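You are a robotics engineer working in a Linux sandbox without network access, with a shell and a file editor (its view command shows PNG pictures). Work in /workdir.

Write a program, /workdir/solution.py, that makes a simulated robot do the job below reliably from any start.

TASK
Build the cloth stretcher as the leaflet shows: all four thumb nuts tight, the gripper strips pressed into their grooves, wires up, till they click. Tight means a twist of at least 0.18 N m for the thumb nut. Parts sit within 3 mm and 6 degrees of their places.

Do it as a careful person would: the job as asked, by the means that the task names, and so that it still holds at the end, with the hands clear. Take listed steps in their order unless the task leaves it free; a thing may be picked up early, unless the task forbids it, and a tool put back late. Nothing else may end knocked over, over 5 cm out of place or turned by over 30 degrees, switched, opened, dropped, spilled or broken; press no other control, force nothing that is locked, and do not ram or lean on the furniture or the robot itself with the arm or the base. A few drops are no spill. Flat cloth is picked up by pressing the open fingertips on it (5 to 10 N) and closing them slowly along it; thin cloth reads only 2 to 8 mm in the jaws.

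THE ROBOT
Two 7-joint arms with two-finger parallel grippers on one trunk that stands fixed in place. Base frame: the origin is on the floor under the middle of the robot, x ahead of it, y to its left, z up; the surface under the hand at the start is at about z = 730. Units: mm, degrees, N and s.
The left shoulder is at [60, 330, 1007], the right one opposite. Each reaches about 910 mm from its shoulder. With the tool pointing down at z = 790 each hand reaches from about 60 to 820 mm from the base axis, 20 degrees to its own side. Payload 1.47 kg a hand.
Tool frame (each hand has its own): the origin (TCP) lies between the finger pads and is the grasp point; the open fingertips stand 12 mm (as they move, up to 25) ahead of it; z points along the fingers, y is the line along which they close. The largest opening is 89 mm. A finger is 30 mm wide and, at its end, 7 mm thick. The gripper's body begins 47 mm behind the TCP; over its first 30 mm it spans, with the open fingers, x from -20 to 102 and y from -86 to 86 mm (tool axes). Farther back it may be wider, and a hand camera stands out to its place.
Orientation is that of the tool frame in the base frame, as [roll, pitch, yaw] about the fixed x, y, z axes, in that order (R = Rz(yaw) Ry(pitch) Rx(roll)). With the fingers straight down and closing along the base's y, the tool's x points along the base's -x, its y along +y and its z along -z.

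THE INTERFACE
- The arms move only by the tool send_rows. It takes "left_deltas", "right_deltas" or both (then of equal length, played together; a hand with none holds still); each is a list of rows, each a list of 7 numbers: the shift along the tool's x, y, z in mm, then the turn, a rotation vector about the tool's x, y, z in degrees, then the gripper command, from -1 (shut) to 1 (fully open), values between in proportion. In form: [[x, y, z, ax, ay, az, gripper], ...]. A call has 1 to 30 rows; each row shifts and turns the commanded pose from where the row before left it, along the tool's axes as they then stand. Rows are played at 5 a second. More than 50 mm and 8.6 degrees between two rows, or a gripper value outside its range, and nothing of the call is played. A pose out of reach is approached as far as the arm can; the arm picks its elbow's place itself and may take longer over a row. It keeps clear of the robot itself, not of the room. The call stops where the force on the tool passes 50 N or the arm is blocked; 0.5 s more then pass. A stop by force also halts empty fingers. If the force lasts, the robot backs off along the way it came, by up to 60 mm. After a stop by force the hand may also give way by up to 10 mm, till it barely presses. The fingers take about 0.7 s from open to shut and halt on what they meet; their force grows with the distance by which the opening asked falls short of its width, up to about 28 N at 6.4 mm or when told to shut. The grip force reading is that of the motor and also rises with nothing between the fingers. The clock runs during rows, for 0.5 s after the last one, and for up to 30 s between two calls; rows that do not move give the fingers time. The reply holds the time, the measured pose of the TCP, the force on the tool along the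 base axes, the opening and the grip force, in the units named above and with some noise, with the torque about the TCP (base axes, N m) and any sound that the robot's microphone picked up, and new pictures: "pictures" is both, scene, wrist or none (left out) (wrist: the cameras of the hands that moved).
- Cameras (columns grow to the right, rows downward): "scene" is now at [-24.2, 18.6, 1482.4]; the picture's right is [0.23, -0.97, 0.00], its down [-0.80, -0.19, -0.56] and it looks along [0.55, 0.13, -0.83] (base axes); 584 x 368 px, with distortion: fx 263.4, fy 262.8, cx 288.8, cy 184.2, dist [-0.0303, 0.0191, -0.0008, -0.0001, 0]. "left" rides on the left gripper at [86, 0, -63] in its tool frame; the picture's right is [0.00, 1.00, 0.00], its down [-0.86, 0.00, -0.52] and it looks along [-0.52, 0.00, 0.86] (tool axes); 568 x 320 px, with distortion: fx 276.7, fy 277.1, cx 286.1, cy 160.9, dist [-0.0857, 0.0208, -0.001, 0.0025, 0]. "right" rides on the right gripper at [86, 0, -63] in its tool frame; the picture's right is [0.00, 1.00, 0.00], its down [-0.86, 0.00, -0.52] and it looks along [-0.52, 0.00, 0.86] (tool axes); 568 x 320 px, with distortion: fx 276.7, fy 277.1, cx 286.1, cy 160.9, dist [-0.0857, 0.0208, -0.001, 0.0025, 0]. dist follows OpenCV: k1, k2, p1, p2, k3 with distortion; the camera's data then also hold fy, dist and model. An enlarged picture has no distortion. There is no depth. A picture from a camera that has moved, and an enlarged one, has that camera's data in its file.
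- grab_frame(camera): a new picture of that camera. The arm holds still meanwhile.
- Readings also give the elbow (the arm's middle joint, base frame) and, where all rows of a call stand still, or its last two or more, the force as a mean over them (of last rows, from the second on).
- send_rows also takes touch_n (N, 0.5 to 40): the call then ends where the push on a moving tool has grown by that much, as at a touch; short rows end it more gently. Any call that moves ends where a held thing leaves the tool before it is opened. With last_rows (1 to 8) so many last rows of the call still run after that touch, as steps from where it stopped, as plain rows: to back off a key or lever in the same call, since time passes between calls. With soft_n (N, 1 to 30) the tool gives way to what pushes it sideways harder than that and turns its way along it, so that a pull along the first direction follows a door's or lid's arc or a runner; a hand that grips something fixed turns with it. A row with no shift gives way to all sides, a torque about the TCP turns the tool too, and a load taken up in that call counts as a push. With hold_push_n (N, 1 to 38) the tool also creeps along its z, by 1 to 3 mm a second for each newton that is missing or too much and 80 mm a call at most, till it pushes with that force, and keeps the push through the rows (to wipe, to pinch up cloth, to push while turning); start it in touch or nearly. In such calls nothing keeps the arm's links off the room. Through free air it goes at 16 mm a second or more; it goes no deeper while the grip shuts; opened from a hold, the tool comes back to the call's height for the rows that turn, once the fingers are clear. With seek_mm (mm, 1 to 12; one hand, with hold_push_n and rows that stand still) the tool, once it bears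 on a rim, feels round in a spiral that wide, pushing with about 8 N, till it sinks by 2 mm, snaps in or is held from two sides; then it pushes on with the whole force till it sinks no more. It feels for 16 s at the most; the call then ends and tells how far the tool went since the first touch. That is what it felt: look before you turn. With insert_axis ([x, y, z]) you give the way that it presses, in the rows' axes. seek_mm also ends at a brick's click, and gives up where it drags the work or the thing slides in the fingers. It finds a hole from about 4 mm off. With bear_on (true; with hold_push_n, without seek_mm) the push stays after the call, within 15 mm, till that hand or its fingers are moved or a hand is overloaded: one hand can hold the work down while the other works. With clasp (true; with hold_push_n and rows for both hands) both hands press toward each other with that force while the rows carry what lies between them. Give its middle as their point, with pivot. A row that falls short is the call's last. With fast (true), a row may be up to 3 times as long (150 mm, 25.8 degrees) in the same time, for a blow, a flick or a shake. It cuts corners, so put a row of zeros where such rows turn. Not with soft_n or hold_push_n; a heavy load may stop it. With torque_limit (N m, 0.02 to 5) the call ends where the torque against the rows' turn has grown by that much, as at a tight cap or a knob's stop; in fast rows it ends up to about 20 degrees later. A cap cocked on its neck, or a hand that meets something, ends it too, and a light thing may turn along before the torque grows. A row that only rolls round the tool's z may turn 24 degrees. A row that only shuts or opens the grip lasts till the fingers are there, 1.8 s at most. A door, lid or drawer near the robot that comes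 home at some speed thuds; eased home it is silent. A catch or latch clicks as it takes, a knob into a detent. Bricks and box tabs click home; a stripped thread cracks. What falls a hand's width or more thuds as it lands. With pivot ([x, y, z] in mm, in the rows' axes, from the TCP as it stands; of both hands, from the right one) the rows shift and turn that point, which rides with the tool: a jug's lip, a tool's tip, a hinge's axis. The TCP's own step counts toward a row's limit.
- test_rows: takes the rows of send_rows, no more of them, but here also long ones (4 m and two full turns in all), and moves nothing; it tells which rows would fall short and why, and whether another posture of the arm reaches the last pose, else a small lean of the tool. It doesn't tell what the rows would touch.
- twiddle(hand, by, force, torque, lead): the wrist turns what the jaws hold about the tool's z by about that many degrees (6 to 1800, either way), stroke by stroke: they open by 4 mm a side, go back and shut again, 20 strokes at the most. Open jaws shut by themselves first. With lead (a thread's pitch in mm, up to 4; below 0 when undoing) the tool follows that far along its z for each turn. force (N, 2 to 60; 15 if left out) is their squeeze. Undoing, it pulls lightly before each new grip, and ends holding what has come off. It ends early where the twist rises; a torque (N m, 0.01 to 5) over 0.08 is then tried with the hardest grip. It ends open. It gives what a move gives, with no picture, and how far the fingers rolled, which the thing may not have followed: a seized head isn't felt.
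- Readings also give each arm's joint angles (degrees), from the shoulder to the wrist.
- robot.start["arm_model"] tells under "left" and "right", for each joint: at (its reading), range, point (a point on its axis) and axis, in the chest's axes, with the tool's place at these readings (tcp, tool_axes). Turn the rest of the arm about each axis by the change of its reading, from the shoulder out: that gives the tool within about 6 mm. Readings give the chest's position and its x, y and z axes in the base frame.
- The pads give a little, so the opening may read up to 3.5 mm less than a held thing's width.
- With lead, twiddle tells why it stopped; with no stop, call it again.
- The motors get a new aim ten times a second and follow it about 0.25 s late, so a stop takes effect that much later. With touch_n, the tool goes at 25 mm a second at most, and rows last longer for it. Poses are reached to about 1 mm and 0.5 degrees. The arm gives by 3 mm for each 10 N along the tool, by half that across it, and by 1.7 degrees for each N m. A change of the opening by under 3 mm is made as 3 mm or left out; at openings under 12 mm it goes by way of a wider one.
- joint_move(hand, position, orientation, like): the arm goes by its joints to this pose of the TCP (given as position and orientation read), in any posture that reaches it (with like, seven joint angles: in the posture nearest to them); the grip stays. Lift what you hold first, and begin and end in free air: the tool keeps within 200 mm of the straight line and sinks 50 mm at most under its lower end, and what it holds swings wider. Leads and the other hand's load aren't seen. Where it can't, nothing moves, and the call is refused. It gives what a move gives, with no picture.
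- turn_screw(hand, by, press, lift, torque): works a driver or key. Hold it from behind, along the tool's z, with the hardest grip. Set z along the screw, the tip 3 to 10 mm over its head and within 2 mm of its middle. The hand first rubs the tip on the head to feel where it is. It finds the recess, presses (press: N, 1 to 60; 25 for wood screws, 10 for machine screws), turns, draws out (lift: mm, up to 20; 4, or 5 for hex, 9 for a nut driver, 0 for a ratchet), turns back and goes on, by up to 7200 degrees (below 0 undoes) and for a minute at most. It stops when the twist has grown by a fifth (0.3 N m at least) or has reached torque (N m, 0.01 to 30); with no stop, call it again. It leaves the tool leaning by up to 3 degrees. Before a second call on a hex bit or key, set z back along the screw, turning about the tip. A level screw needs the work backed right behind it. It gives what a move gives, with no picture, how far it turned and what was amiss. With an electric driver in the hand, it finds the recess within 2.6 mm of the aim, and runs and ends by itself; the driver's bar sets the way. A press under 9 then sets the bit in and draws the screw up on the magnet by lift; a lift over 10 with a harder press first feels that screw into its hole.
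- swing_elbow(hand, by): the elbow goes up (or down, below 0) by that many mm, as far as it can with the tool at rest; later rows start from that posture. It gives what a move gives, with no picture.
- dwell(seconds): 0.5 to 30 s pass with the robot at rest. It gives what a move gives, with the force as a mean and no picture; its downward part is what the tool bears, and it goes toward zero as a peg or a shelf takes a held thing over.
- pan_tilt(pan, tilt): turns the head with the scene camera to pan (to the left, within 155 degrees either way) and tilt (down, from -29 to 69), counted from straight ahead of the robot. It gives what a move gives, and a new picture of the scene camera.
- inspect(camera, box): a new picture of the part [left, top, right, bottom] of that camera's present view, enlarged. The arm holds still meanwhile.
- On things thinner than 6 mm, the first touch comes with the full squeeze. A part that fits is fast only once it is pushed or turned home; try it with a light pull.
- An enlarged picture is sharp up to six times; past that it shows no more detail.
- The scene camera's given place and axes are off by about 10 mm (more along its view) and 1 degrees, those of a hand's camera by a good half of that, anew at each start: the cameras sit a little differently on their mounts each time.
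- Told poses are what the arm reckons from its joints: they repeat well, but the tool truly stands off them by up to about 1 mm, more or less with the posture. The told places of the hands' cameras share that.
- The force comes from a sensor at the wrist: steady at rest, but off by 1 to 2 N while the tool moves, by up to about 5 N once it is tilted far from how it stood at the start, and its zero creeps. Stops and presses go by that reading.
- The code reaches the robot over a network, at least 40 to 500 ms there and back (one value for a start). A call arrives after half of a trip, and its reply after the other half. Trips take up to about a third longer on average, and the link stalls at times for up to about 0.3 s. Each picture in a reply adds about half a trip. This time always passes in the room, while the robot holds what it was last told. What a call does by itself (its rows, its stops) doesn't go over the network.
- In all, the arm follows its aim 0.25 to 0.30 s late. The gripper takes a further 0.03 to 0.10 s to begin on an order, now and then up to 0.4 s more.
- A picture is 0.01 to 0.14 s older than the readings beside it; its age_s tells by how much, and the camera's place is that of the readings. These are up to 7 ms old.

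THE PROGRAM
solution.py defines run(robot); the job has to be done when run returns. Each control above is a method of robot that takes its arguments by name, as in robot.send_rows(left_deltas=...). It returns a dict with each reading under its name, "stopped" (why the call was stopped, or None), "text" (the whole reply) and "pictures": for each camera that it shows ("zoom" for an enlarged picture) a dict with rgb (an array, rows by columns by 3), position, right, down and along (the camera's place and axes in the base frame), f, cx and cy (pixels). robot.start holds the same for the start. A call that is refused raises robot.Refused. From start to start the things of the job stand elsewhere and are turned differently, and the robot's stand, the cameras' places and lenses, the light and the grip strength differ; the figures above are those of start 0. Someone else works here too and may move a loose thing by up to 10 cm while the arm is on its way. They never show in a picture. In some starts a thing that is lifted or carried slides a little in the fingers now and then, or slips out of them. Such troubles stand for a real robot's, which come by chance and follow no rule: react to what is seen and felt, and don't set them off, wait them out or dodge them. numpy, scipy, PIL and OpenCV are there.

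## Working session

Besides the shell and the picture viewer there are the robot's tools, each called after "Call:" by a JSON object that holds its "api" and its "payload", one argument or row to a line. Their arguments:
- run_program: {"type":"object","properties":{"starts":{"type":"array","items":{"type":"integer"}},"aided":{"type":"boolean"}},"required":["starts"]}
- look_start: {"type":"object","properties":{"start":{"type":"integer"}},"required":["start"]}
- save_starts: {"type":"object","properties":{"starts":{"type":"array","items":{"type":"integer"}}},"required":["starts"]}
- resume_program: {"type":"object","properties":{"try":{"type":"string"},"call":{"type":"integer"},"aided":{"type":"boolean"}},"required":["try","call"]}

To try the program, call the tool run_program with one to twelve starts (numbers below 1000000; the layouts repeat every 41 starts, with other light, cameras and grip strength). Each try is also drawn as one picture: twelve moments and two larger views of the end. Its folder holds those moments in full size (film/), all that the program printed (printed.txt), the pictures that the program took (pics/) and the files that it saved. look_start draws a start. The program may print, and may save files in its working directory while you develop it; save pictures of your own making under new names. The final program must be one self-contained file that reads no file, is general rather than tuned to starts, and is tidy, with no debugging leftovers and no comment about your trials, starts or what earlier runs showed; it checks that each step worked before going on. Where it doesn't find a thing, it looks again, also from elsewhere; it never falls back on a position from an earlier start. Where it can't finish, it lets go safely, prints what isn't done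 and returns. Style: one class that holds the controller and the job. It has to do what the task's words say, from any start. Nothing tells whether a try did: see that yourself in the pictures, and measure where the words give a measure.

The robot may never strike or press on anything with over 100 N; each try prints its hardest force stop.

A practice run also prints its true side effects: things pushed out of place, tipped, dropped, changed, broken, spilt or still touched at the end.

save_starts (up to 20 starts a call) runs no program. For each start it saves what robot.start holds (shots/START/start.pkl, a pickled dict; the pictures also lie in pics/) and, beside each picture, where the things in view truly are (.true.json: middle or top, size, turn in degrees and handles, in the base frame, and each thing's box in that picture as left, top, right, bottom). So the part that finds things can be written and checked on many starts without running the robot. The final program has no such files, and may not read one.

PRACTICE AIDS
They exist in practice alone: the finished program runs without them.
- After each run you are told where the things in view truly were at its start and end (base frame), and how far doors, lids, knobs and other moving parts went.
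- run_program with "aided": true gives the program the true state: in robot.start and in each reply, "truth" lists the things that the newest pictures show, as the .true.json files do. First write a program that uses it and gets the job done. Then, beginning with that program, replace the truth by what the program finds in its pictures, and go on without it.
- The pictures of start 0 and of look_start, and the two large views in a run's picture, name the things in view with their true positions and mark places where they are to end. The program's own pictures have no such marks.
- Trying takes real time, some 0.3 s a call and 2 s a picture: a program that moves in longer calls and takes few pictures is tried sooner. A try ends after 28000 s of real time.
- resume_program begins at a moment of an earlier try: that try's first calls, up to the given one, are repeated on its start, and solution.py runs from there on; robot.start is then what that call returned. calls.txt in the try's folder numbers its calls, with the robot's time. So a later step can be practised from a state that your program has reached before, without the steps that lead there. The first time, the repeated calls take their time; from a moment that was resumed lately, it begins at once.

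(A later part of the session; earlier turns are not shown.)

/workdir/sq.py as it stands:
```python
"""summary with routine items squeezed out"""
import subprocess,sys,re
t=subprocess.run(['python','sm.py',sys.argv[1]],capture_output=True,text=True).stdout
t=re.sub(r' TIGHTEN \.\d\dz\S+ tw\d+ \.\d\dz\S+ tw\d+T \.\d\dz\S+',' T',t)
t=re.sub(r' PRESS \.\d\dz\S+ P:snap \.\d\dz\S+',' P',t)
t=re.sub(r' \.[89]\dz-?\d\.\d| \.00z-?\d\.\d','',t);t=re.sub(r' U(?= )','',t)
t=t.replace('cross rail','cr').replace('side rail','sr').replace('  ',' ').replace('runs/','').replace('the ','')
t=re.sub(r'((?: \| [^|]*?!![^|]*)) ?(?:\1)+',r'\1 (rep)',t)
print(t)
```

```bash
cd /workdir && wc -l src/*.py && cat src/00_head.py src/10_class.py
```

```text
   389 src/00_head.py
   294 src/10_class.py
   217 src/20_see.py
   534 src/30_find.py
   387 src/40_pick.py
   261 src/50_build.py
    54 src/60_fasten.py
    80 src/70_run.py
  2216 total
"""Builds the cloth stretcher: cheeks, brace, cross rails, side rails, thumb nuts, gripper strips.

Lengths are in mm, angles in degrees, poses are 4 x 4 matrices. A part's own frame has its origin in the
middle of its underside, x along its length and z up.
"""
import collections
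import contextlib
import functools
import itertools
from types import SimpleNamespace as Record

import cv2
import numpy as np
from scipy.spatial.transform import Rotation

HANDS = ('left', 'right')
OTHER = {'left': 'right', 'right': 'left'}
SIDE = {'left': 1, 'right': -1}
UP = np.array([0., 0., 1.])
Spot = collections.namedtuple('Spot', 'pose match aloft', defaults=(1., False))
Plan = collections.namedtuple('Plan', 'hand grasp opening cost askew', defaults=(0., 0., np.eye(4)))


# ---------------------------------------------------------------- geometry

def shift(x=0., y=0., z=0.):
    pose = np.eye(4)
    pose[:3, 3] = x, y, z
    return pose


def turn(x=0., y=0., z=0.):
    pose = np.eye(4)
    pose[:3, :3] = cv2.Rodrigues(np.radians([x, y, z], dtype=float))[0]
    return pose


def frame(axes, origin):
    pose = np.eye(4)
    pose[:3, :3], pose[:3, 3] = axes, origin
    return pose


def inverse(pose):
    return frame(pose[:3, :3].T, -pose[:3, :3].T @ pose[:3, 3])


def apply(pose, points):
    return np.asarray(points, float) @ pose[:3, :3].T + pose[:3, 3]


def rotation_of(pose):
    return np.degrees(Rotation.from_matrix(pose[:3, :3]).as_rotvec())


def heading(vector):
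    return float(np.degrees(np.arctan2(vector[1], vector[0])))


def wrap(angle, period=360):
    return (angle + period / 2) % period - period / 2


def norm(vector):
    return float(np.linalg.norm(vector))


def unit(vector):
    return vector / np.maximum(np.linalg.norm(vector, axis=-1, keepdims=True), 1e-9)


def ramp(value, zero, one):
    return np.clip((value - zero) / (one - zero), 0, 1)


def angle_between(a, b):
    return float(np.degrees(np.arccos(np.clip(unit(a) @ unit(b), -1, 1))))


def swing(a, b):
    """The smallest turn that takes direction a to direction b."""
    return turn(*unit(np.cross(a, b)) * angle_between(a, b))


def apart(a, b):
    """Distance and angle between two poses."""
    return norm(a[:3, 3] - b[:3, 3]), norm(rotation_of(inverse(a) @ b))


def nudged(pose, step):
    """The pose shifted and turned about its own origin, along its parent's axes."""
    return frame(turn(*step[3:])[:3, :3] @ pose[:3, :3], pose[:3, 3] + step[:3])


def blend(a, b, share):
    return nudged(a, share * np.r_[b[:3, 3] - a[:3, 3], rotation_of(b @ inverse(a))])


def boxes(*spans):
    """Boxes from (x0, x1, y0, y1, z0, z1), as an array of lower and upper corners."""
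    return np.sort(np.array(spans, float).reshape(-1, 3, 2), axis=2).transpose(0, 2, 1)


def inside(points, spans):
    return ((points[:, None] > spans[:, 0]) & (points[:, None] < spans[:, 1])).all(2).any(1)


def placed(*posed_boxes):
    """Middles, axes and half sizes of the boxes of several (pose, boxes) pairs."""
    return (np.concatenate([apply(pose, b.mean(1)) for pose, b in posed_boxes]),
            np.concatenate([np.broadcast_to(pose[:3, :3], (len(b), 3, 3)) for pose, b in posed_boxes]),
            np.concatenate([(b[:, 1] - b[:, 0]) / 2 for _, b in posed_boxes]))


def lowest(pose, spans):
    middle, axes, half = placed((pose, spans))
    return float((middle[:, 2] - (abs(axes[:, 2]) * half).sum(1)).min())


def corners(part):
    """The corners of a loose part's outer box."""
    return apply(part.pose, list(itertools.product(*zip(part.shape.bulk.min((0, 1)), part.shape.bulk.max((0, 1))))))


def level_spot(part):
    """A level frame at a loose part's middle, with x along the part."""
    return shift(*apply(part.pose, part.shape.middle)) @ turn(z=heading(part.pose[:3, 0]))


def aloft_spot(part):
    return Spot(part.pose @ shift(*part.shape.middle), aloft=True)


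def rank_of(part):
    return part.rank


def gap(first, second, far=60.):
    """The least separation between two sets of placed boxes; below 0 where they overlap."""
    (ca, ra, ha), (cb, rb, hb) = first, second
    ea, eb = (np.einsum('nij,nj->ni', abs(r), h) for r, h in ((ra, ha), (rb, hb)))
    i, j = np.nonzero((abs(ca[:, None] - cb) - ea[:, None] - eb).max(2) < far)
    if not len(i):
        return far
    a, b = ra[i].transpose(0, 2, 1), rb[j].transpose(0, 2, 1)
    axes = np.concatenate([a, b, unit(np.cross(a[:, :, None], b[:, None]).reshape(-1, 9, 3))], axis=1)
    span = (abs(axes @ ra[i]) @ ha[i, :, None] + abs(axes @ rb[j]) @ hb[j, :, None])[..., 0]
    free = abs(axes @ (cb[j] - ca[i])[..., None])[..., 0] - span
    return min(far, float(np.where(span > 1e-3, free, -1e3).max(1).min()))


def hidden(points, eye, solids):
    """Which points lie behind one of the placed boxes, seen from the eye."""
    middle, axes, half = solids
    start = np.einsum('bi,bij->bj', eye - middle, axes)
    ray = (points - eye) @ axes
    ray = np.where(abs(ray) < 1e-6, 1e-6, ray)
    half = (half - .2)[:, None]
    low, high = (-half - start[:, None]) / ray, (half - start[:, None]) / ray
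    enter, leave = np.minimum(low, high).max(2), np.maximum(low, high).min(2)
    return ((enter < leave) & (enter < 1) & (leave > 0)).any(0)


# ---------------------------------------------------------------- the kit and the gripper

def make_shape(size, colour, solid, rings=(), posts=(), round_body=False):
    """A part's model: boxes, rings (x, z, radius, facing, rim) and upright posts (x, z0, z1, radius)."""
    points, tangents = [np.zeros((0, 3))], [np.zeros((0, 3))]
    for box, axis in itertools.product([] if round_body else solid, range(3)):
        u, v = (axis + 1) % 3, (axis + 2) % 3
        length = box[1, axis] - box[0, axis]
        count = int(np.clip(length / 2, 3, 10 + length / 9))
        for a, b in itertools.product(box[:, u], box[:, v]):
            line = np.zeros((count, 3))
            line[:, axis], line[:, u], line[:, v] = box[0, axis] + length * (np.arange(count) + .5) / count, a, b
            line = line[sum(inside(line + du * np.eye(3)[u] + dv * np.eye(3)[v], solid) for du in (-.05, .05) for dv in (-.05, .05)) == 1]
            points.append(line)
            tangents.append(np.tile(np.eye(3)[axis], (len(line), 1)))
    bulk = solid
    if posts and not round_body:
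        bulk = np.concatenate([solid, boxes(*[(x - r, x + r, -r, r, z0, z1) for x, z0, z1, r in posts])])
    if round_body:
        bulk = boxes((-size[0] / 2, size[0] / 2, -size[1] / 2, size[1] / 2, 0, size[2]))
    filling = np.random.default_rng(0).uniform(solid.min((0, 1)), solid.max((0, 1)), (250, 3))
    return Record(size=np.array(size, float), colour=colour, solid=solid, bulk=bulk, rings=rings, posts=posts, filling=filling[inside(filling, solid)],
                  points=np.concatenate(points), tangents=np.concatenate(tangents), middle=np.array([0, 0, size[2] / 2]))


def rail_boxes(lap_low, lap_high):
    return boxes((-81.5, 81.5, -18, 18, 0, 13), (-81.5, 81.5, 8.5, 18, 13, 18), (-81.5, 81.5, -18, -8.5, 13, 18),
                 *[(s * 70.6, s * 81.5, -8.5, 8.5, 13, 18) for s in (-1, 1)],
                 *[(s * 81.5, s * 118, -18, 18, lap_low, lap_high) for s in (-1, 1)])


def holes(low, high):
    return [(x, z, 3.45, facing, False) for x in (-100, 100) for z, facing in ((low, -1), (high, 1))]


SHAPES = {
    'base': make_shape((260, 260, 18), 'pale', boxes(
        (-130, 130, -130, 130, 0, 8), (-130, 130, -90.5, 90.5, 8, 18),
        *[(-130, 130, s * 109.5, s * 130, 8, 18) for s in (-1, 1)],
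        *[(s * 115.5, s * 130, t * 90.5, t * 109.5, 8, 18) for s in (-1, 1) for t in (-1, 1)])),
    'cheek': make_shape((230, 18, 70), 'brown', boxes(
        (-115, 115, -9, 9, 0, 28.5), *[(s * 8.5, s * 115, -9, 9, 28.5, 70) for s in (-1, 1)]),
        rings=[(x, 100, 2.3, 1, False) for x in (-100, 100)], posts=[(x, 70, 100, 3) for x in (-100, 100)]),
    'brace': make_shape((250, 16, 36), 'pale', boxes(
        (-125, 125, -8, 8, 18.2, 36), (-90.5, 90.5, -8, 8, 0, 18.2), *[(s * 109.8, s * 125, -8, 8, 0, 18.2) for s in (-1, 1)])),
    'cross rail': make_shape((236, 36, 18), 'pale', rail_boxes(0, 9), rings=holes(0, 9)),
    'side rail': make_shape((236, 36, 18), 'brown', rail_boxes(9, 18), rings=holes(9, 18)),
    'nut': make_shape((26, 26, 14), 'black', boxes(
        (-8.3, 8.3, -8.3, 8.3, 4, 13), (-11, 11, -4.5, 4.5, 4, 13), (-4.5, 4.5, -11, 11, 4, 13), (-6, 6, -6, 6, 1, 4)),
        rings=[(0, 13.8, 12.3, 1, True), (0, 3.3, 12.3, -1, True), (0, 0, 9.2, -1, True), (0, 13.2, 3.3, 1, False), (0, .8, 3.3, -1, False)],
        posts=[(0, 3, 14, 12.8)], round_body=True),
    'strip': make_shape((140, 16, 13), 'grey', boxes((-70, 70, -8, 8, 0, 13))),
    'mat': make_shape((350, 900, 8), 'blue', boxes((-175, 175, -450, 450, 0, 8))),
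}
LOOK_ALIKES = {'pale': ('pale', 'grey'), 'brown': ('brown',), 'black': ('black',), 'grey': ('grey', 'black')}
TABLE_TOP, STANDS = boxes((-205, 400, -900, 590, -50, 200)), (-178, -232)
CHEEK_STANDS = boxes(*[(x - 13, x + 13, y + s * 9.5, y + s * 16, 8, 20) for x in (-80, 80) for y in STANDS for s in (-1, 1)])

# The leaflet in a frame at the middle of its foot: its bulk, and spots on it with and without a drawing.
LEAFLET = boxes(*[(.53 * z - 4, 195, -214, 214, z, z + 34) for z in range(0, 270, 34)])
DRAWN = apply(turn(y=28), [(0, y, z) for z, row in ((222, (151, 51, -50, -150)), (134, (151, 51, -50)), (52, (100, -100))) for y in row])
BLANK = apply(turn(y=28), [(0, y, z) for z, row in ((222, (100, 0, -100)), (180, (151, 51, -50)), (134, (100, 0, -150)),
                                                    (52, (170, 30, -40, -160))) for y in row])

# The leaflet's steps: each kind of part with its places in the base's frame, whose x runs along the slots.
PLACES = {
    'cheek': [shift(0, y, 8) for y in (100, -100)],
    'brace': [shift(0, 0, 18.7) @ turn(z=90)],
    'cross rail': [shift(x, 0, 78) @ turn(z=90) for x in (100, -100)],
    'side rail': [shift(0, y, 78) for y in (100, -100)],
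    'nut': [shift(x, y, 96) for x in (100, -100) for y in (100, -100)],
    'strip': [shift(x, 0, 90.5) @ turn(z=90) for x in (100, -100)] + [shift(0, y, 90.5) for y in (100, -100)],
}
SMALL = 'nut', 'strip'
SEARCH_ORDER = 'cheek', 'side rail', 'cross rail', 'brace', 'strip', 'nut'
FINISHED = boxes((-130, 130, -130, 130, 0, 18), (-118, 118, -118, 118, 18, 110))

# How each kind is held: spots along it and heights of the fingertips over its underside. How it goes in: its slope, and as heights
# over its place, where it enters, meets the rim that sets its ends, is levelled and may be let go. Last, the kinds that take it.
HOLDS = {kind: Record(spots=spots, heights=heights, slope=slope, depth=depth, rim=rim, level=level, home=home, seats=seats)
         for kind, spots, heights, slope, (depth, rim, level, home), seats in (
    ('cheek', (-26, 26, -55, 55), (35,), 1.6, (10, 10, 4.5, 2.5), ()),
    ('brace', (0, -28, 28, -55, 55), (15, 10, 22), 1.6, (60, 18, 12.5, 2.5), ('cheek',)),
    ('cross rail', (0, -25, 25, -55, 55), (3, 6, 9), 1.6, (30, 30, 21, 2.5), ('cheek',)),
    ('side rail', (0, -25, 25, -55, 55), (3, 6, 9), 1.6, (21, 21, 4.5, 2.5), ('cheek',)),
    ('nut', (0,), (2.5, 4.5, 7, 10), 0, (12, 12, 12, 9), ('side rail',)),
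    ('strip', (0, -20, 20, -40, 40), (7, 3), .9, (5.5, 5.5, 4.5, 3.6), ('cross rail', 'side rail')))}

THREAD_PITCH, TIGHT, HARDEST_PRESS = 1., .3, 36.
WIRE_PITCH, WIRY = 2.41, .42
OPEN = 89.
WRIST_BACK, WRIST_OUT = 247., 76.
UPPER_ARM, FOREARM, FOREARM_KINK = 297.7, 351.2, 12.75
REST_JOINTS = [-55, -15, 0, 125, 0, 70, 0]
GIVE = np.array([.15, .15, .3, 1.7, 1.7, 1.7])
FINGERS_DOWN = turn(x=180)
SIGHT_LINES = [UP] + [(turn(z=bearing) @ turn(y=tilt))[:3, 2] for tilt in (14, 28, 42) for bearing in range(0, 360, 45)]


def elbow_for(wrist):
    """Where the raised elbow is for a wrist; both from the shoulder."""
    along = unit(wrist)
    out = min((UPPER_ARM ** 2 - FOREARM ** 2 + wrist @ wrist) / (2 * norm(wrist)), UPPER_ARM)
    return out * along + unit(UP - along[2] * along) * np.sqrt(max(UPPER_ARM ** 2 - out ** 2, 0))


def limb(start, end):
    """The pose and box of an arm's link between two points."""
    return shift(*start) @ swing(UP + 1e-6, end - start), boxes((-45, 45, -45, 45, 0, norm(end - start)))


def fingertip(width):
    """How far the fingertips stand ahead of the TCP at this opening."""
    return float(np.sqrt(54.7 ** 2 - (width / 2 - 9) ** 2)) - 29.8


def gripper_boxes(width):
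    """Two boxes for the fingers' ends, then the rest of the hand with its camera and the wrist."""
    inner, tip = width / 2, fingertip(width)
    spans = [(-16, 16, s * inner, s * (inner + 7), tip - 42, tip) for s in (-1, 1)]
    for s in (-1, 1):
        spans += [(-10, 10, s * inner, s * (inner + 14), tip - 42, tip - 8),
                  (-15, 15, s * min(inner, 14), s * (inner + 20), -47, tip - 34),
                  (-8, 8, s * 20, s * (55 + .36 * width), -88, tip - 52)]
    return boxes(*spans, (-28, 28, -53, 53, -90, -46), (-40, 40, -53, 53, -160, -90), (-58, -30, -18, 18, -120, -80),
                 (30, 114, -22, 22, -125, -58), (-60, 60, -60, 60, -300, -160))


def outline(shape, eye):
    """Points and tangents of the edges that may show from the eye, in the part's frame."""
    points, tangents = [shape.points], [shape.tangents]
    for x, z, radius, facing, rim in shape.rings:
        angles = np.linspace(0, 2 * np.pi, 40 if rim else 14, endpoint=False)
        out = np.c_[np.cos(angles), np.sin(angles), 0 * angles]
        ring = radius * out + (x, 0, z)
        seen = ((eye[2] - z) * facing > 0) | (rim & (((eye - ring) * out).sum(1) > 0))
        points.append(ring[seen])
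        tangents.append(np.cross(UP, out)[seen])
    for x, low, high, radius in shape.posts:
        sight = eye - (x, 0, (low + high) / 2)
        if norm(sight[:2]) > max(1.5 * radius, .2 * abs(sight[2])):
            out = unit(sight * (1, 1, 0))
            back = radius / norm(sight[:2])
            for s in (-1, 1):
                side = back * out + s * np.sqrt(1 - back ** 2) * np.cross(UP, out)
                points.append(radius * side + (x, 0, 0) + np.linspace(low + 2, high - 2, int((high - low) / 2.5))[:, None] * UP)
                tangents.append(np.tile(UP, (len(points[-1]), 1)))
    return np.concatenate(points), np.concatenate(tangents)


# ---------------------------------------------------------------- pictures

def told_camera(picture):
    u, _, v = np.linalg.svd(np.array([picture['right'], picture['down'], picture['along']], float).T)
    return frame(u @ v, picture['position'])


def project(picture, points):
    """Pixels of points given in the camera's frame; those behind or far beside it land far outside."""
    x, y = np.clip(points[..., :2] / np.maximum(points[..., 2:], 1e-3), -2, 2).reshape(-1, 2).T
< truncated lines 333-400 >
...ception):
    """A step did not work out; the job looks again and retries."""


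class StretcherJob:

    def __init__(self, robot):
        self.robot = robot
        self.reading = dict(robot.start)
        self.shoulder = {hand: np.array(robot.start['chest position']) + np.array(robot.start['arm_model'][hand]['point'][1])
                         for hand in HANDS}
        self.grip = {hand: 1. for hand in HANDS}
        self.held = {hand: None for hand in HANDS}
        self.aim = {hand: self.tool(hand) for hand in HANDS}
        self.unloaded = {hand: self.wrench(hand) for hand in HANDS}
        self.told_mount = {'scene': np.eye(4)}
        self.mount = {camera: Record(pose=np.eye(4), kind='error') for camera in (*HANDS, 'scene')}
        self.white = {}
        self.base = self.mat = None
        self.parts = []
        self.fixtures = []
        self.mirages = []
        self.misfits = []
        self.releases = []
        self.setbacks = []
        self.dead_ends = []
        self.vain_searches = 0
        self.scene_pose = None
        self.table = 730.
        self.parked = {hand: placed(*self.whole_arm(hand, self.rest_pose(hand), 25)) for hand in HANDS}

    # ------------------------------------------------------------ readings and rows

    def call(self, control, **arguments):
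        try:
            reply = getattr(self.robot, control)(**arguments)
        except self.robot.Refused as refusal:
            raise Trouble(f'{control} was refused: {refusal}')
        self.reading.update(reply)
        if 'hand' in arguments:
            self.aim[arguments['hand']] = self.tool(arguments['hand'])
        return reply

    def tool(self, hand):
        axes = Rotation.from_euler('xyz', self.reading[hand + '_orientation'], degrees=True).as_matrix()
        return frame(axes, self.reading[hand + '_position'])

    def width(self, hand):
        return self.reading[hand + '_grip_width']

    def wrench(self, hand):
        return np.r_[self.reading[hand + '_ft_force'], self.reading[hand + '_torque']]

    def load(self, hand):
        """Force and torque on the tool beyond those it last had in free air."""
        return self.wrench(hand) - self.unloaded[hand]

    def still(self, hand, count=1):
        return [[0.] * 6 + [self.grip[hand]]] * count

    def rows(self, hand, path, pace, ease=True):
        """Rows along a list of poses, with at most pace (mm, degrees) in each."""
        marks = np.r_[0, np.cumsum([max(np.divide(apart(a, b), pace)) + 1e-9 for a, b in zip(path, path[1:])])]
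        count = int(np.ceil(marks[-1] + (1 if ease and marks[-1] > .5 else 0)))
        steps = np.ones(count)
        if ease and count > 2:
            steps[[0, -1]] = .5
        rows, last = [], path[0]
        for mark in np.cumsum(steps) / steps.sum() * marks[-1]:
            k = min(np.searchsorted(marks, mark), len(path) - 1)
            pose = blend(path[k - 1], path[k], (mark - marks[k - 1]) / (marks[k] - marks[k - 1]))
            step = inverse(last) @ pose
            rows.append([*step[:3, 3].tolist(), *rotation_of(step).tolist(), self.grip[hand]])
            last = pose
        return rows

    def send(self, hand, rows, **options):
        for first in range(0, len(rows), 30):
            reply = self.call('send_rows', **{hand + '_deltas': rows[first:first + 30]}, **options)
            self.follow(hand, rows[first:first + 30], reply['stopped'], options.get('fast'))
            if reply['stopped']:
                break
        self.check_load(hand)
        return reply

    def follow(self, hand, rows, stopped, in_air):
        """Keeps track of the commanded pose, which the arm meets only roughly and leaves under a load."""
        if in_air and not stopped:
            self.unloaded[hand] = self.wrench(hand)
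        felt, poses = nudged(self.tool(hand), -GIVE * self.load(hand)), [self.aim[hand]]
        for row in rows:
            start, end = poses[-1], poses[-1] @ shift(*row[:3]) @ turn(*row[3:6])
            poses += [blend(start, end, share) for share in ((.25, .5, .75, 1) if stopped else (1,))]
        told = min(poses, key=lambda pose: norm((pose - felt)[:3, 3])) if stopped else poses[-1]
        shares = ramp(np.array(apart(told, felt)), np.array([.7, .35]), np.array([1.5, .75]))
        self.aim[hand] = blend(told, felt, np.repeat(.3 + .7 * shares, 3))

    def line(self, hand, goal, pace=(25, 6), **options):
        """A straight move; returns the reply."""
        return self.send(hand, self.rows(hand, [self.aim[hand], goal], pace) + self.still(hand), **options)

    def set_jaws(self, hand, width):
        self.grip[hand] = float(np.clip(2 * width / OPEN - 1, -1, 1))
        return self.send(hand, self.still(hand))

    # ------------------------------------------------------------ reach and clearance

    def polar(self, hand, pose):
        """Radius and bearing from the shoulder, height, lean (two numbers) and the wrist's twist."""
        out = pose[:3, 3] - self.shoulder[hand]
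        local = turn(z=-heading(out)) @ pose
        lean = swing(-UP, local[:3, 2])
        return np.r_[norm(out[:2]), heading(out), pose[2, 3], rotation_of(lean)[:2], heading((inverse(lean) @ local)[:3, 0])]

    def from_polar(self, hand, polar):
        radius, bearing, height, lean_x, lean_y, twist = polar
        return (shift(*self.shoulder[hand][:2], height) @ turn(z=bearing) @ shift(radius)
                @ turn(lean_x, lean_y) @ turn(z=twist) @ FINGERS_DOWN)

    def wrist(self, hand, pose):
        """Where the wrist is, from the shoulder."""
        along = pose[:3, 2]
        out = pose[:3, 3] - WRIST_BACK * along - self.shoulder[hand]
        bent = unit(out * (1, 1, 0)) + .5 * UP
        return out - WRIST_OUT * unit(bent - along * (bent @ along))

    def wrist_bend(self, hand, pose):
        """How far the tool is bent down and sideways from the forearm, as sines, with the elbow up."""
        wrist = self.wrist(hand, pose)
        forearm = wrist - elbow_for(wrist)
        level = unit(wrist * (1, 1, 0))
        slope = np.arctan2(forearm[2], forearm @ level) - np.radians(FOREARM_KINK)
        return pose[:3, 2] @ (np.sin(slope) * level - np.cos(slope) * UP), pose[:3, 2] @ (-level[1], level[0], 0)

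    def strain(self, hand, pose, twist_limit=150):
        """0 for an easy pose, rising to 1 at the limits of the arm, infinite beyond. Poses that have failed cost more."""
        extension, twist = norm(self.wrist(hand, pose)), abs(self.polar(hand, pose)[5])
        ahead = pose[0, 3] - WRIST_BACK * pose[0, 2]
        shares = (extension - 590) / 52, (215 - extension) / 65, (twist - twist_limit + 40) / 40, (230 - ahead) / 90
        if max(shares) > 1:
            return np.inf
        down, sideways = self.wrist_bend(hand, pose)
        failures = sum(other == hand and (np.array(apart(pose, failed)) < (70, 10)).all() for other, failed in self.dead_ends)
        return sum(max(share, 0) ** 2 for share in shares) + ramp(down, .3, 0) * (.5 + 4 * abs(sideways)) + 2.5 * failures

    def pose_of(self, part, tools=None):
        """Where a part is in the robot's frame; it may be loose, in a hand or on the base."""
        if part.carrier in HANDS:
            return (tools[part.carrier] if tools else self.tool(part.carrier)) @ part.pose
        return self.base.pose @ part.pose if part.carrier == 'base' else part.pose

    def obstacles(self, without=(), extra=()):
        things = [(self.pose_of(part), part.shape.bulk + (0 if part.sure else np.array([[-2], [2]]))) for part in self.parts
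                  if part.carrier not in HANDS and not any(part is other for other in without)]
        floor = boxes((-2000, 2000, -2000, 2000, self.table - 100, self.table))
        return placed((np.eye(4), floor), *things, *extra, *[(f.pose, f.boxes) for f in self.fixtures])

    def elbow(self, hand, pose):
        if pose is None:
            return np.array(self.reading[hand + '_elbow'])
        return self.shoulder[hand] + elbow_for(self.wrist(hand, pose))

    def arm(self, hand, pose=None, room=0.):
        """The hand, the forearm and the load as (pose, boxes) pairs, with room around them; as they stand if no pose is given."""
        elbow, pose, load = self.elbow(hand, pose), self.tool(hand) if pose is None else pose, self.held[hand]
        limbs = [(pose, gripper_boxes(self.width(hand))), limb(pose[:3, 3] - WRIST_BACK * pose[:3, 2], elbow)]
        limbs += [(pose @ load.pose, load.shape.bulk)] if load else []
        return [(where, spans + [[-room], [room]]) for where, spans in limbs]

    def whole_arm(self, hand, pose=None, room=0.):
        """The same with the upper arm and the column under the shoulder."""
        shoulder = self.shoulder[hand]
        limbs = limb(shoulder, self.elbow(hand, pose)), limb(shoulder, shoulder - 260 * UP)
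        return self.arm(hand, pose, room) + [(where, spans + [[-room - 15], [room + 15]]) for where, spans in limbs]

    def clearance(self, hand, pose, obstacles):
        """How far the arm and its load keep from the obstacles."""
        return gap(placed(*self.arm(hand, pose)), obstacles)

    # ------------------------------------------------------------ travel

    def within_reach(self, hand, polar):
        """The polar pose drawn in or pushed out till the arm reaches it."""
        polar = polar.copy()
        for _ in range(60):
            extension = norm(self.wrist(hand, self.from_polar(hand, polar)))
            if 160 < extension < 640:
                break
            polar[0] += -3 if extension > 400 else 3
        return polar

    def reachable(self, hand, pose):
        return self.from_polar(hand, self.within_reach(hand, self.polar(hand, pose)))

    def route(self, hand, start, goal):
        """Legs of a free path: straight over if possible, else up, across and down."""
        obstacles = self.obstacles(extra=self.whole_arm(OTHER[hand], room=10))
        a, b = self.polar(hand, start), self.polar(hand, goal)
        last_joint = SIDE[hand] * self.reading[hand + '_joint angles'][6]
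        a[5] = last_joint + wrap(a[5] - last_joint)
        ends = [self.clearance(hand, pose, obstacles) for pose in (start, goal)]
        best = None
        higher, lower = max(a[2], b[2]), min(a[2], b[2])
        for height in (None, *np.arange(higher, self.table + 420, 25), *np.arange(higher - 25, lower, -25)):
            corners = [a, b] if height is None else [a, np.r_[a[:2], height, a[3:]], np.r_[b[:2], height, b[3:]], b]
            legs = []
            for p, q in zip(corners, corners[1:]):
                count = int(np.ceil(max(np.abs(q - p) / (15, 1.5, 15, 4, 4, 6))))
                if count:
                    legs.append([self.from_polar(hand, self.within_reach(hand, p + (q - p) * k / count)) for k in range(count + 1)])
            if not legs:
                return [[start, goal]]
            legs[0][0], legs[-1][-1] = start, goal
            worst = 0
            for pose in itertools.chain(*legs):
                wanted = min(22, *[end - 2 + .15 * norm(pose[:3, 3] - p[:3, 3]) for end, p in zip(ends, (start, goal))])
                worst = max(worst, wanted - self.clearance(hand, pose, obstacles))
            if worst <= 0:
                return legs
            if best is None or worst < best[0] - 1:
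                best = worst, legs
        return best[1] if best[0] < 14 else None

    def travel(self, hand, goal, optional=False):
        """Takes the hand to a pose through free air. Toward an optional goal it goes as far as it gets."""
        if goal is None:
            raise Trouble(f'the {hand} hand has no free place to go')
        for attempt in range(1 if optional else 4):
            if attempt == 2 or self.wound_up(hand, goal):
                self.unwind(hand)
            legs = self.route(hand, self.aim[hand], goal)
            if legs:
                rows = [row for leg in legs for row in self.rows(hand, leg, (45, 14) if self.held[hand] else (65, 20))]
                before = self.unloaded[hand]
                stopped = self.send(hand, rows + self.still(hand), fast=True)['stopped']
                if 'force' in (stopped or '') or (norm((self.wrench(hand) - before)[:3]) > 4.5 and self.relieve(hand)):
                    self.give_up(hand, goal, f'the {hand} hand met something on its way')
                if (np.array(apart(self.tool(hand), goal)) < (2.5, 1.2)).all():
                    return
        if not optional:
            self.give_up(hand, goal, f'the {hand} hand does not reach its goal')

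    def relieve(self, hand):
        """Lifts the hand a little; tells whether that took a load off it."""
        before = self.wrench(hand)
        self.back_off(hand, shift(z=40) @ self.tool(hand), (8, 3))
        self.unloaded[hand] = self.wrench(hand)
        return norm((self.wrench(hand) - before)[:3]) > 3

    def give_up(self, hand, pose, why):
        self.dead_ends.append((hand, pose))
        raise Trouble(why)

    def check_load(self, hand):
        part = self.held[hand]
        if part and self.width(hand) < part.grasp.width - 6:
            self.held[hand] = None
            self.releases.append((part.kind, self.pose_of(part)[:3, 3]))
            self.parts = [other for other in self.parts if other is not part]
            raise Trouble(f'the {part.kind} slipped out of the fingers')

    def wound_up(self, hand, goal):
        """Whether the arm has twisted toward its joints' ends, or carries its elbow too far aside for this goal."""
        joints = np.array(self.reading[hand + '_joint angles'])
        straight = self.wrist_bend(hand, goal)[0] < .35
        return abs(joints[[0, 2, 4]]).max() > 140 or self.elbow_aside(hand) > (70 if straight else 220)

    def elbow_aside(self, hand):
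        return norm(self.elbow(hand, None) - self.elbow(hand, self.tool(hand)))

    def rest_pose(self, hand):
        return self.from_polar(hand, (330, 55 * SIDE[hand], self.table + 290, 0, 0, 0))

    def park(self, hand):
        if apart(self.tool(hand), self.rest_pose(hand))[0] > 10:
            self.travel(hand, self.rest_pose(hand))
            if self.elbow_aside(hand) > 70:
                self.unwind(hand)

    def unwind(self, hand):
        """Brings the arm from any posture to its rest, elbow up; a flipped wrist gets there by way of a stretched one."""
        def by_joints(pose):
            angles = Rotation.from_matrix(pose[:3, :3]).as_euler('xyz', degrees=True)
            with contextlib.suppress(Trouble):
                return self.call('joint_move', hand=hand, position=pose[:3, 3].tolist(), orientation=angles.tolist(), like=REST_JOINTS)

        self.back_off(hand, shift(z=max(0, self.table + 290 - self.tool(hand)[2, 3])) @ self.tool(hand), (45, 8))
        for bearing in (10, -20, 40):
            if by_joints(self.rest_pose(hand)):
                break
            by_joints(self.from_polar(hand, (600, bearing * SIDE[hand], self.table + 420, 0, -80, 0)))
        self.send(hand, self.still(hand))
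```

```bash
cd /workdir && python sq.py 038 | grep start90 | cut -c1000-5000; ls runs/038_start90; cat runs/038_start90/printed.txt | tail -30
```

```text
s not get tight!! TIGHTEN .73z-0.4 tw1170 .76z-0.6 tw1170 .78z-0.8 tw1170 .77z-0.6 tw1170 .69z-0.3 tw1170 .69z-0.3 tw1170 .69z-0.4 tw1170 !!nut does not get tight!! TIGHTEN tw1140 tw1140 tw1140 tw1140 tw1140 .78z-2.3 tw1140 tw1140 !!nut does not get tight!! TIGHTEN .68z-0.4 tw1170 .69z-0.4 tw1170 .71z-0.3 tw1170 .72z-0.5 tw1170 .76z-0.6 tw1170 .75z-0.8 tw1170 .73z-0.9 tw1170 !!nut does not get tight!! TIGHTEN .74z-0.4 tw1170 .72z-0.6 tw1170 .73z-0.7 tw1170 .72z-0.9 tw1170 .76z-0.7 tw1170 .66z-0.7 !!nut does not sit in its place!! ASIDE nut PD | nut: ASIDE nut PD ASIDE nut PD ASIDE nut PD 10 p10 f5 T | nut: 13 p12 f7 .77z7.2 T | strip: ASIDE strip !!fingers did not close well on strip!! | strip: 2 P | strip: <1204 heard: thud | stopped in row 10 (right hand): held thing> !!strip slipped out of fingers!! | strip: 1 P | strip: 6 p4 p4 (ol went since first touch: [-8.7, -0.3, -0.8]) f1 P | strip: 5 p5 f2 P END cpu 320.71 real 5000.82
calls.txt
film
film.png
joints.txt
log.txt
ov
pics
printed.txt
res.txt
solution.py
st
The stretcher is built.
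```

```bash
cd /workdir && cat src/50_build.py src/60_fasten.py src/70_run.py
```

```text
    # ------------------------------------------------------------ making room

    def studs_in_reach(self, pose, limit):
        """Whether a hand that points straight down reaches each stud of a base in this pose."""
        return all(min(norm(self.wrist(hand, pose @ place @ shift(z=50) @ FINGERS_DOWN)) for hand in HANDS) < limit for place in PLACES['nut'])

    def working_pose(self):
        """Where the base has to stand for all studs to be in reach: as near as can be to where it is."""
        fixtures = placed(*[(f.pose, f.boxes) for f in self.fixtures])
        if not self.studs_in_reach(self.base.pose, 636):
            for step in sorted(itertools.product(range(-110, 1, 5), range(-60, 61, 5)), key=norm):
                pose = shift(*step) @ self.base.pose
                if self.studs_in_reach(pose, 628) and gap(placed((pose @ shift(z=9), FINISHED)), fixtures) > 7:
                    return pose
        return self.base.pose

    def building_site(self, kind):
        """The room that the stretcher takes up by the time this kind of part is due, on its way to the working pose too."""
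        if kind in ('cheek', 'brace'):
            return [(self.base.pose @ place, SHAPES['cheek'].bulk) for place in PLACES['cheek']]
        goal = self.working_pose()
        return [(blend(self.base.pose, goal, share), FINISHED) for share in (0, .5, 1)]

    def hemmed_in(self, part, pose, site):
        """Whether a part in this pose is in the stretcher's way, or would be hard to take from beside it."""
        room = gap(placed((pose, part.shape.bulk)), placed(*site), 90)
        if not 8 < room < 90:
            return room <= 8
        enough = max(3, min((plan.cost for plan in itertools.islice(self.pick_plans(part, pose), 12)), default=np.inf) + .5)
        return enough < np.inf and not any(plan.cost < enough for plan in self.pick_plans(part, pose, site))

    def count_try(self, part):
        """Notes a try at a loose part. After every third at one spot, the next search passes over that spot."""
        note = part.kind, part.pose[:3, 3]
        self.setbacks.append(note)
        if self.noted(self.setbacks, part.kind, part.pose) % 3 == 0:
            self.mirages += [note] * 2

    def make_room(self):
        """Moves the parts that would be hemmed in, while they are still easy to take."""
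        for part in self.loose():
            site = self.building_site(part.kind)
            if part.kind != 'cheek' and self.hemmed_in(part, part.pose, site):
                part = part if part.sure else self.examine(part)
                if self.hemmed_in(part, part.pose, site):
                    self.count_try(part)
                    self.move_aside(part, lambda pose: not self.hemmed_in(part, pose, site))

    def slide_base(self, goal):
        """Slides the stretcher over the mat by its brace."""
        brace = next(part for part in self.built() if part.kind == 'brace')
        obstacles, width, options = self.obstacles([brace]), brace.shape.size[1], []
        for hand, yaw, spot in itertools.product(HANDS, (0, 180), (0, -25, 25)):
            grasp = brace.place @ turn(z=yaw) @ shift(spot, 0, 20) @ FINGERS_DOWN @ shift(z=-fingertip(width))
            cost = self.effort(hand, self.base.pose @ grasp, width + 14, obstacles, 75) + self.strain(hand, shift(z=75) @ goal @ grasp)
            options.append((cost + abs(spot) / 25, len(options), hand, grasp))
        cost, _, hand, grasp = min(options)
        if cost == np.inf:
            raise Trouble('no hand reaches the brace to slide the stretcher')
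        self.hover(hand, shift(z=75) @ self.base.pose @ grasp, width + 14, brace)
        self.close_on(hand, self.base.pose @ grasp, width, 'brace')
        before = self.tool(hand)
        self.line(hand, shift(*(goal - self.base.pose)[:2, 3]) @ self.aim[hand], (4, 2), touch_n=20)
        self.base.pose = shift(*(self.tool(hand) - before)[:2, 3]) @ self.base.pose
        self.set_jaws(hand, width + 14)
        self.back_off(hand, shift(z=75) @ self.aim[hand])
        self.sight(hand, brace, brace.place)

    def hover(self, hand, pose, opening, part):
        """Takes an empty hand to a pose over a part of the stretcher and sights that part."""
        self.park(OTHER[hand])
        self.grip[hand] = 2 * opening / OPEN - 1
        self.travel(hand, pose)
        return self.sight(hand, part, part.place)

    # ------------------------------------------------------------ building

    def fetch(self, kind):
        """Takes up a part of this kind in a grasp that suits one of its places; returns the hand."""
        if not self.loose(kind):
            self.mirages.clear()
            self.misfits.clear()
            self.vain_searches += 1
            raise Trouble(f'no loose {kind} is in sight')
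        part = min(self.loose(kind), key=lambda part: (
            self.noted(self.setbacks, kind, part.pose) + norm(part.pose[:2, 3] - (300, 0)) / 400 - part.score))

        def handy(pose):
            plan = self.direct_plan(part, pose) if kind != 'nut' or pose[2, 2] > .995 else None
            return plan is not None and plan.cost < 3.5

        for moves_left in range(4, -1, -1):
            part = self.examine(part)
            self.count_try(part)
            if handy(part.pose) or not moves_left or not self.move_aside(part, handy):
                break
        plan = self.direct_plan(part, part.pose)
        if not plan:
            raise Trouble(f'there is no way to take the {kind} to its place')
        self.take(part, plan)
        return plan.hand

    def watch(self, hand, part, place):
        """Brings the free hand to where its camera sees this place from the side."""
        watcher, goal = OTHER[hand], self.base.pose @ place
        marks = apply(goal, [(x * part.shape.size[0] / 2, 0, HOLDS[part.kind].depth + 4) for x in (-1.05, -.8, .8, 1.05)])
        target, solids = marks.mean(0), self.obstacles(extra=self.arm(hand)[:2])
        aims = []
        for bearing, tilt, further in itertools.product(range(45, 136, 15), (62, 52, 42), (1, 1.3)):
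            aim = (turn(z=SIDE[watcher] * bearing) @ turn(y=tilt))[:3, 2] * further
            lengthwise = 0 if part.kind == 'nut' else (unit(aim[:2]) @ goal[:2, 0]) ** 2
            aims.append((aim, .7 * lengthwise + (62 - tilt) / 25 + further + 4 * hidden(marks, target + 310 * aim, solids).mean()))
        stand = self.viewpoint(watcher, target, 310, aims, beside=self.whole_arm(hand, room=20))
        if stand.cost < np.inf:
            self.grip[watcher] = 1.
            self.travel(watcher, stand.pose, optional=True)

    def side_views(self, camera, part, place):
        """Enlarged views of a part and its place, end by end."""
        half, station = part.shape.size[0] / 2, Record(pose=np.eye(4), kind='error')
        spans = [(-half, half)] if half < 100 or camera == 'scene' else [(-half, 0), (0, half)]
        poses = self.pose_of(part), self.base.pose @ place
        marks = [[apply(pose, (x, 0, z)) for pose in poses for x in span for z in (0, part.shape.size[2])] for span in spans]
        return [view for points in marks if (view := self.zoom_on(camera, points, 22, station))]

    def find_tilt(self, views, cheek):
        """Sets a cheek to the tilt in its slot that fits the views best."""
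        options = []
        for tilt in (0, 2, -2, 4, -4):
            cheek.pose = cheek.place @ turn(x=tilt)
            share = self.fit(views, [cheek], [(cheek, (.4, .4, .3, 1, .05, .15))], (1.6, 1, .7))[0].share
            options.append((share - .01 * abs(tilt), tilt, cheek.pose))
            if share > .85:
                break
        cheek.pose = max(options)[2]

    def sight(self, hand, part, place):
        """Finds the part, the base and the parts that take it, from all three cameras at once."""
        views = [self.snap(hand), *self.side_views(OTHER[hand], part, place), *self.side_views('scene', part, place)]
        for view in views[1:]:
            view.tools[hand] = views[0].tools[hand]
        seats = [other for other in self.built() if other.kind in HOLDS[part.kind].seats and other.carrier]
        frames = [(self.base, (1.5, 1.5, .7, .1, .1, .4)), *self.stations(views[::-1], (1, 1, 1, .15, .15, .15))]
        for other in self.built():
            if other.fast and other.kind != 'nut' and not any(other is seat for seat in seats):
                other.pose = other.place
        self.locate_base(views, frames, without=part)
        for seat in seats:
            if seat.kind == 'cheek':
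                self.find_tilt(views, seat)
        frames += [(seat, (.4, .4, .1, .5 if seat.kind == 'cheek' else .05, .05, .15)) for seat in seats]
        parts = [part] + [other for other in self.built() if other is not part]
        loose = (3, .4, 2, .4, 2, .4) if part.carrier == hand else (1, 1, 1, 1, 1, 1)
        result = self.fit(views, parts, [(part, loose), *frames], (2.5, 1.6, 1, .7, .5))[0]
        if result.share < .75:
            if part.carrier == hand:
                self.follow_slide(views, part)
            self.search(views, part, np.eye(3), 2 * np.array(loose))
            result = self.fit(views, parts, [(part, loose), *frames], (2.5, 1.6, 1, .7, .5))[0]
        return result

    def ends(self, part, place):
        """Where the two ends of a part's underside are, from their places and in the frame of the place."""
        ends = np.array([(s * min(100, part.shape.size[0] / 2), 0, 0) for s in (-1, 1)])
        return apply(inverse(self.base.pose @ place) @ self.pose_of(part), ends) - ends

    def rims(self, kind, place):
        """How far the two rims that take a part's ends truly lie from their places, in the frame of the place."""
        seats = [part for part in self.built() if part.kind in HOLDS[kind].seats and part.carrier]
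        offsets = np.zeros((2, 3))
        for k, s in enumerate((-1, 1) if seats else ()):
            rim = s * min(100, SHAPES[kind].size[0] / 2), 0, HOLDS[kind].rim
            seat = min(seats, key=lambda seat: abs(apply(inverse(seat.place) @ place, rim)[1]))
            offsets[k] = apply(inverse(place) @ seat.pose @ inverse(seat.place) @ place, rim) - rim
        return offsets

    def way_in(self, part, place, scatter=None):
        """Tool poses that take the held part into its place: the end far from the fingers first, each end aimed at its own rim.

        The aim is set off by scatter (along, and across at each end); without it, the way goes on from where the part is.
        """
        hold, half = HOLDS[part.kind], min(100, part.shape.size[0] / 2)
        first = int(part.grasp.tool[0, 3] < 0)
        drops = np.radians(hold.slope) * half * np.array([-1, 1]) * (2 * first - 1)
        rims, ends = self.rims(part.kind, place), self.ends(part, place)
        top = min(hold.depth + 6, (ends[:, 2] + drops * ramp(ends[:, 2].mean(), hold.level - 3, hold.level)).max())
        marks = top, hold.rim + .5, hold.rim - .8, hold.rim - 5, hold.rim - 8, hold.level, hold.level - 3, -2.5
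        heights = np.array(sorted((z for z in marks if -2.5 <= z <= top), reverse=True))
        settled = np.clip(rims[:, 0].mean(), -.5, .5)
        along = np.interp(heights - hold.rim, (-8, -5, -.8, .5), (settled, rims[1 - first, 0], rims[1 - first, 0], rims[first, 0]))
        along += ends[:, 0].mean() - along[0] if scatter is None else scatter[0]
        across = ends[:, 1] if scatter is None else rims[:, 1] + scatter[1:]
        yaw = np.degrees(np.diff(across)[0] / 2 / half) * (part.kind != 'nut')
        slopes = np.degrees(drops[1] / half) * ramp(heights, hold.level - 3, hold.level)
        return [self.base.pose @ place @ shift(x, across.mean(), z) @ turn(0, slope, yaw) @ inverse(part.pose)
                for x, z, slope in zip(along, heights, slopes)]

    def insert(self, hand, place):
        """Lowers the held part into its place. On a rim it feels round for the way in; failing that, it lifts and aims anew."""
        part, hold, chance = self.held[hand], HOLDS[self.held[hand].kind], np.random.default_rng(0)
        before, move = np.inf, None
        for attempt in range(24):
            if self.sight(hand, part, place).share < .45:
                raise Trouble(f'the {part.kind} does not show well in the fingers')
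            ends = self.ends(part, place)
            heights = ends[:, 2]
            if heights.min() < hold.depth + 2 and abs(ends - self.rims(part.kind, place))[:, :2].max() > 3.5:
                self.line(hand, shift(z=hold.depth + 10 - heights.min()) @ self.aim[hand], (4, 2))
                move = None
                continue
            if heights.max() < hold.home:
                return
            if move and (move == 'aim' or before - heights.mean() > 1.5):
                move = 'push'
            else:
                move = 'feel' if move == 'push' and heights.min() > hold.home - 1 else 'aim'
            before = heights.mean()
            if move == 'feel':
                self.send(hand, self.still(hand, 5), hold_push_n=8, seek_mm=3, insert_axis=(-self.tool(hand)[2, :3]).tolist())
            elif move == 'push':
                self.lower(hand, self.way_in(part, place), 7)
            else:
                self.line(hand, shift(z=3) @ self.aim[hand], (3, 2))
                self.lower(hand, self.way_in(part, place, min(.1 * attempt, .8) * chance.standard_normal(3).clip(-2, 2)), 4)
            self.note('insert', attempt, self.ends(part, place)[:, 2].mean(), self.ends(part, place), self.rims(part.kind, place)[:, :2], self.load(hand), move)
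        raise Trouble(f'the {part.kind} does not go into its place')

    def lower(self, hand, path, force):
        self.line(hand, path[0], (4, 2))
        self.send(hand, self.rows(hand, [self.aim[hand], *path[1:]], (1.6, 1)) + self.still(hand), touch_n=force)

    def add(self, kind):
        """Fetches a part, sets it in its place and checks that it stays there when let go."""
        hand = self.fetch(kind)
        part = self.held[hand]
        cost, place = self.best_place(hand, kind, part.grasp, self.obstacles())
        if cost == np.inf:
            raise Trouble(f'the {kind} has slid too far in the fingers')
        self.carry(hand, shift(z=HOLDS[kind].depth + 12) @ self.base.pose @ place)
        if kind != 'nut':
            self.watch(hand, part, place)
        self.insert(hand, place)
        part.place = place
        self.let_go(hand, 'base')
        part.pose = part.pose if kind == 'nut' else place
        self.check_seated(part, self.sight(hand, part, place))
        part.fast = kind not in SMALL

    def check_seated(self, part, sighting):
        """Checks that a part shows in its place, and low enough."""
        ends = self.ends(part, part.place)
        self.note('confirm', sighting, ends)
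        if sighting.share < .5 or ends[:, 2].max() > HOLDS[part.kind].home or abs(ends[:, :2]).max() > 2.5:
            self.unseat(part)

    def unseat(self, part):
        """A part that is not in its place counts as loose again."""
        part.pose, part.carrier, part.sure = self.pose_of(part), None, False
        self.misfits.append((part.kind, part.pose[:3, 3]))
        raise Trouble(f'the {part.kind} does not sit in its place')

    # ------------------------------------------------------------ fastening

    def tighten(self, nut):
        """Turns a nut down its stud till the twist rises, and checks that it bears on the rail."""
        def around(hand, height):
            axis = (self.base.pose @ nut.place @ shift(*self.rims('nut', nut.place).mean(0)[:2], height + 3))[:3, 3]
            return shift(*axis) @ turn(z=heading(axis - self.shoulder[hand]) + 75) @ FINGERS_DOWN @ shift(z=-fingertip(width))

        width, tight = nut.shape.size[1], False
        hand = min(HANDS, key=lambda hand: self.strain(hand, around(hand, 24)) + apart(self.tool(hand), around(hand, 24))[0] / 500)
        for _ in range(7):
            self.check_seated(nut, self.hover(hand, around(hand, 24), width + 12, nut))
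            height = self.ends(nut, nut.place)[:, 2].mean()
            if tight and height < 2.5:
                nut.fast = True
                return
            self.reach_in(hand, around(hand, max(height, 0)), 'nut')
            reply = self.call('twiddle', hand=hand, by=1200, force=15, torque=TIGHT, lead=THREAD_PITCH)
            tight = 'rose to the torque' in (reply['stopped'] or '')
            nut.pose = nut.place @ shift(z=max(0, height - THREAD_PITCH * reply.get('fingers rolled', 0) / 360))
            self.back_off(hand, shift(z=22) @ self.aim[hand])
        raise Trouble('the nut does not get tight')

    def press_pose(self, strip, spot):
        """The best hand, and its pose in the base's frame, to press on a spot along a strip with shut fingers."""
        obstacles, options = self.obstacles([strip]), []
        for hand, (cost, pose) in itertools.product(HANDS, self.fingertip_poses(strip.place @ shift(spot, 0, 16))):
            cost += self.effort(hand, self.base.pose @ pose, 0, obstacles, 30)
            options.append((cost + apart(self.tool(hand), self.base.pose @ pose)[0] / 1000, len(options), hand, pose))
        if min(options)[0] == np.inf:
            raise Trouble('no hand reaches the strip to press it')
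        return min(options)[2:]

    def press(self, strip):
        """Presses a strip down, a little harder at each step, till it clicks."""
        for spot in (0, -30, 30):
            hand, pose = self.press_pose(strip, spot)
            self.check_seated(strip, self.hover(hand, shift(z=30) @ self.base.pose @ pose, 0, strip))
            self.line(hand, shift(z=6) @ self.base.pose @ pose)
            heard = self.line(hand, shift(z=-5) @ self.base.pose @ pose, (1.6, 2), touch_n=4).get('heard', '')
            while 'snap' not in heard and self.load(hand)[2] < HARDEST_PRESS and (self.tool(hand) - self.base.pose @ pose)[2, 3] > -6:
                step = np.r_[(GIVE * self.load(hand))[:2], -2.5]
                heard = self.line(hand, shift(*step) @ self.aim[hand], (1.3, 2)).get('heard', '')
            self.note('pressed', heard, self.load(hand), (self.tool(hand) - self.base.pose @ pose)[:3, 3])
            empty = 'snap' not in heard and self.load(hand)[2] < 10
            self.line(hand, shift(z=35) @ self.aim[hand], (6, 2))
            if empty:
                self.unseat(strip)
            self.check_seated(strip, self.hover(hand, shift(z=30) @ self.base.pose @ pose, 30, strip))
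            if 'snap' in heard:
                strip.fast = True
                return
        raise Trouble('the strip does not click')

    # ------------------------------------------------------------ the job

    def get_ready(self):
        for hand in HANDS:
            self.unwind(hand)
        self.calibrate()

    def next_step(self, kind):
        """Does the next thing that this step of the leaflet needs."""
        unfastened = [part for part in self.built() if part.kind == kind and not part.fast]
        if unfastened and kind in SMALL:
            (self.tighten if kind == 'nut' else self.press)(unfastened[0])
        elif unfastened:
            part = unfastened[0]
            stand = self.best_viewpoint(self.pose_of(part)[:3, 3], 300, self.about(UP))
            self.check_seated(part, self.hover(stand.hand, stand.pose, OPEN, part))
            part.fast = True
        else:
            self.make_room()
            if kind not in ('cheek', 'brace') and apart(self.working_pose(), self.base.pose)[0] > 1:
                self.slide_base(self.working_pose())
            self.add(kind)

    def missing(self, kind):
        return len(PLACES[kind]) - sum(part.kind == kind and part.fast for part in self.parts)

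    def free_hands(self):
        """Draws both hands back and lays down what they hold."""
        for hand in sorted(HANDS, key=lambda hand: -self.tool(hand)[2, 3]):
            part = self.held[hand]
            if part:
                self.feel(hand, self.snap(hand))
            else:
                self.set_jaws(hand, max(self.width(hand) + 8, 20))
            if self.clearance(hand, self.tool(hand), self.obstacles()) < 10:
                self.back_off(hand, shift(z=20 + (HOLDS[part.kind].depth if part else 20)) @ self.aim[hand], (5, 3))
        for hand in HANDS:
            if self.held[hand]:
                self.park(OTHER[hand])
                self.set_aside(hand)

    def persist(self, done, step, tries):
        """Repeats a step till done() holds. After a trouble it frees the hands and looks the table over."""
        shaken = False
        while not done():
            try:
                if shaken and self.mat:
                    self.free_hands()
                    self.survey()
                shaken = False
                step()
                self.dead_ends, self.vain_searches = [], 0
            except Trouble as trouble:
                self.note('TROUBLE', trouble)
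                shaken, tries = True, tries - 1
                if not tries or self.vain_searches > 3:
                    raise

    def run(self):
        try:
            self.persist(lambda: self.fixtures, self.get_ready, 3)
            home = self.base.pose
            for kind in PLACES:
                for left in reversed(range(len(PLACES[kind]))):
                    self.persist(lambda: self.missing(kind) <= left, lambda: self.next_step(kind), 10)
            self.persist(lambda: apart(self.base.pose, home)[0] < 40, lambda: self.slide_base(home), 2)
        except Trouble as trouble:
            print(f'Stopped: {trouble}.')
        for leave in (self.free_hands, *[lambda hand=hand: self.park(hand) for hand in HANDS]):
            try:
                leave()
            except Trouble as trouble:
                print(f'While leaving: {trouble}.')
        undone = [f'{self.missing(kind)} x {kind}' for kind in PLACES if self.missing(kind)]
        print('Not done: ' + ', '.join(undone) + '.' if undone else 'The stretcher is built.')


def run(robot):
    StretcherJob(robot).run()
```

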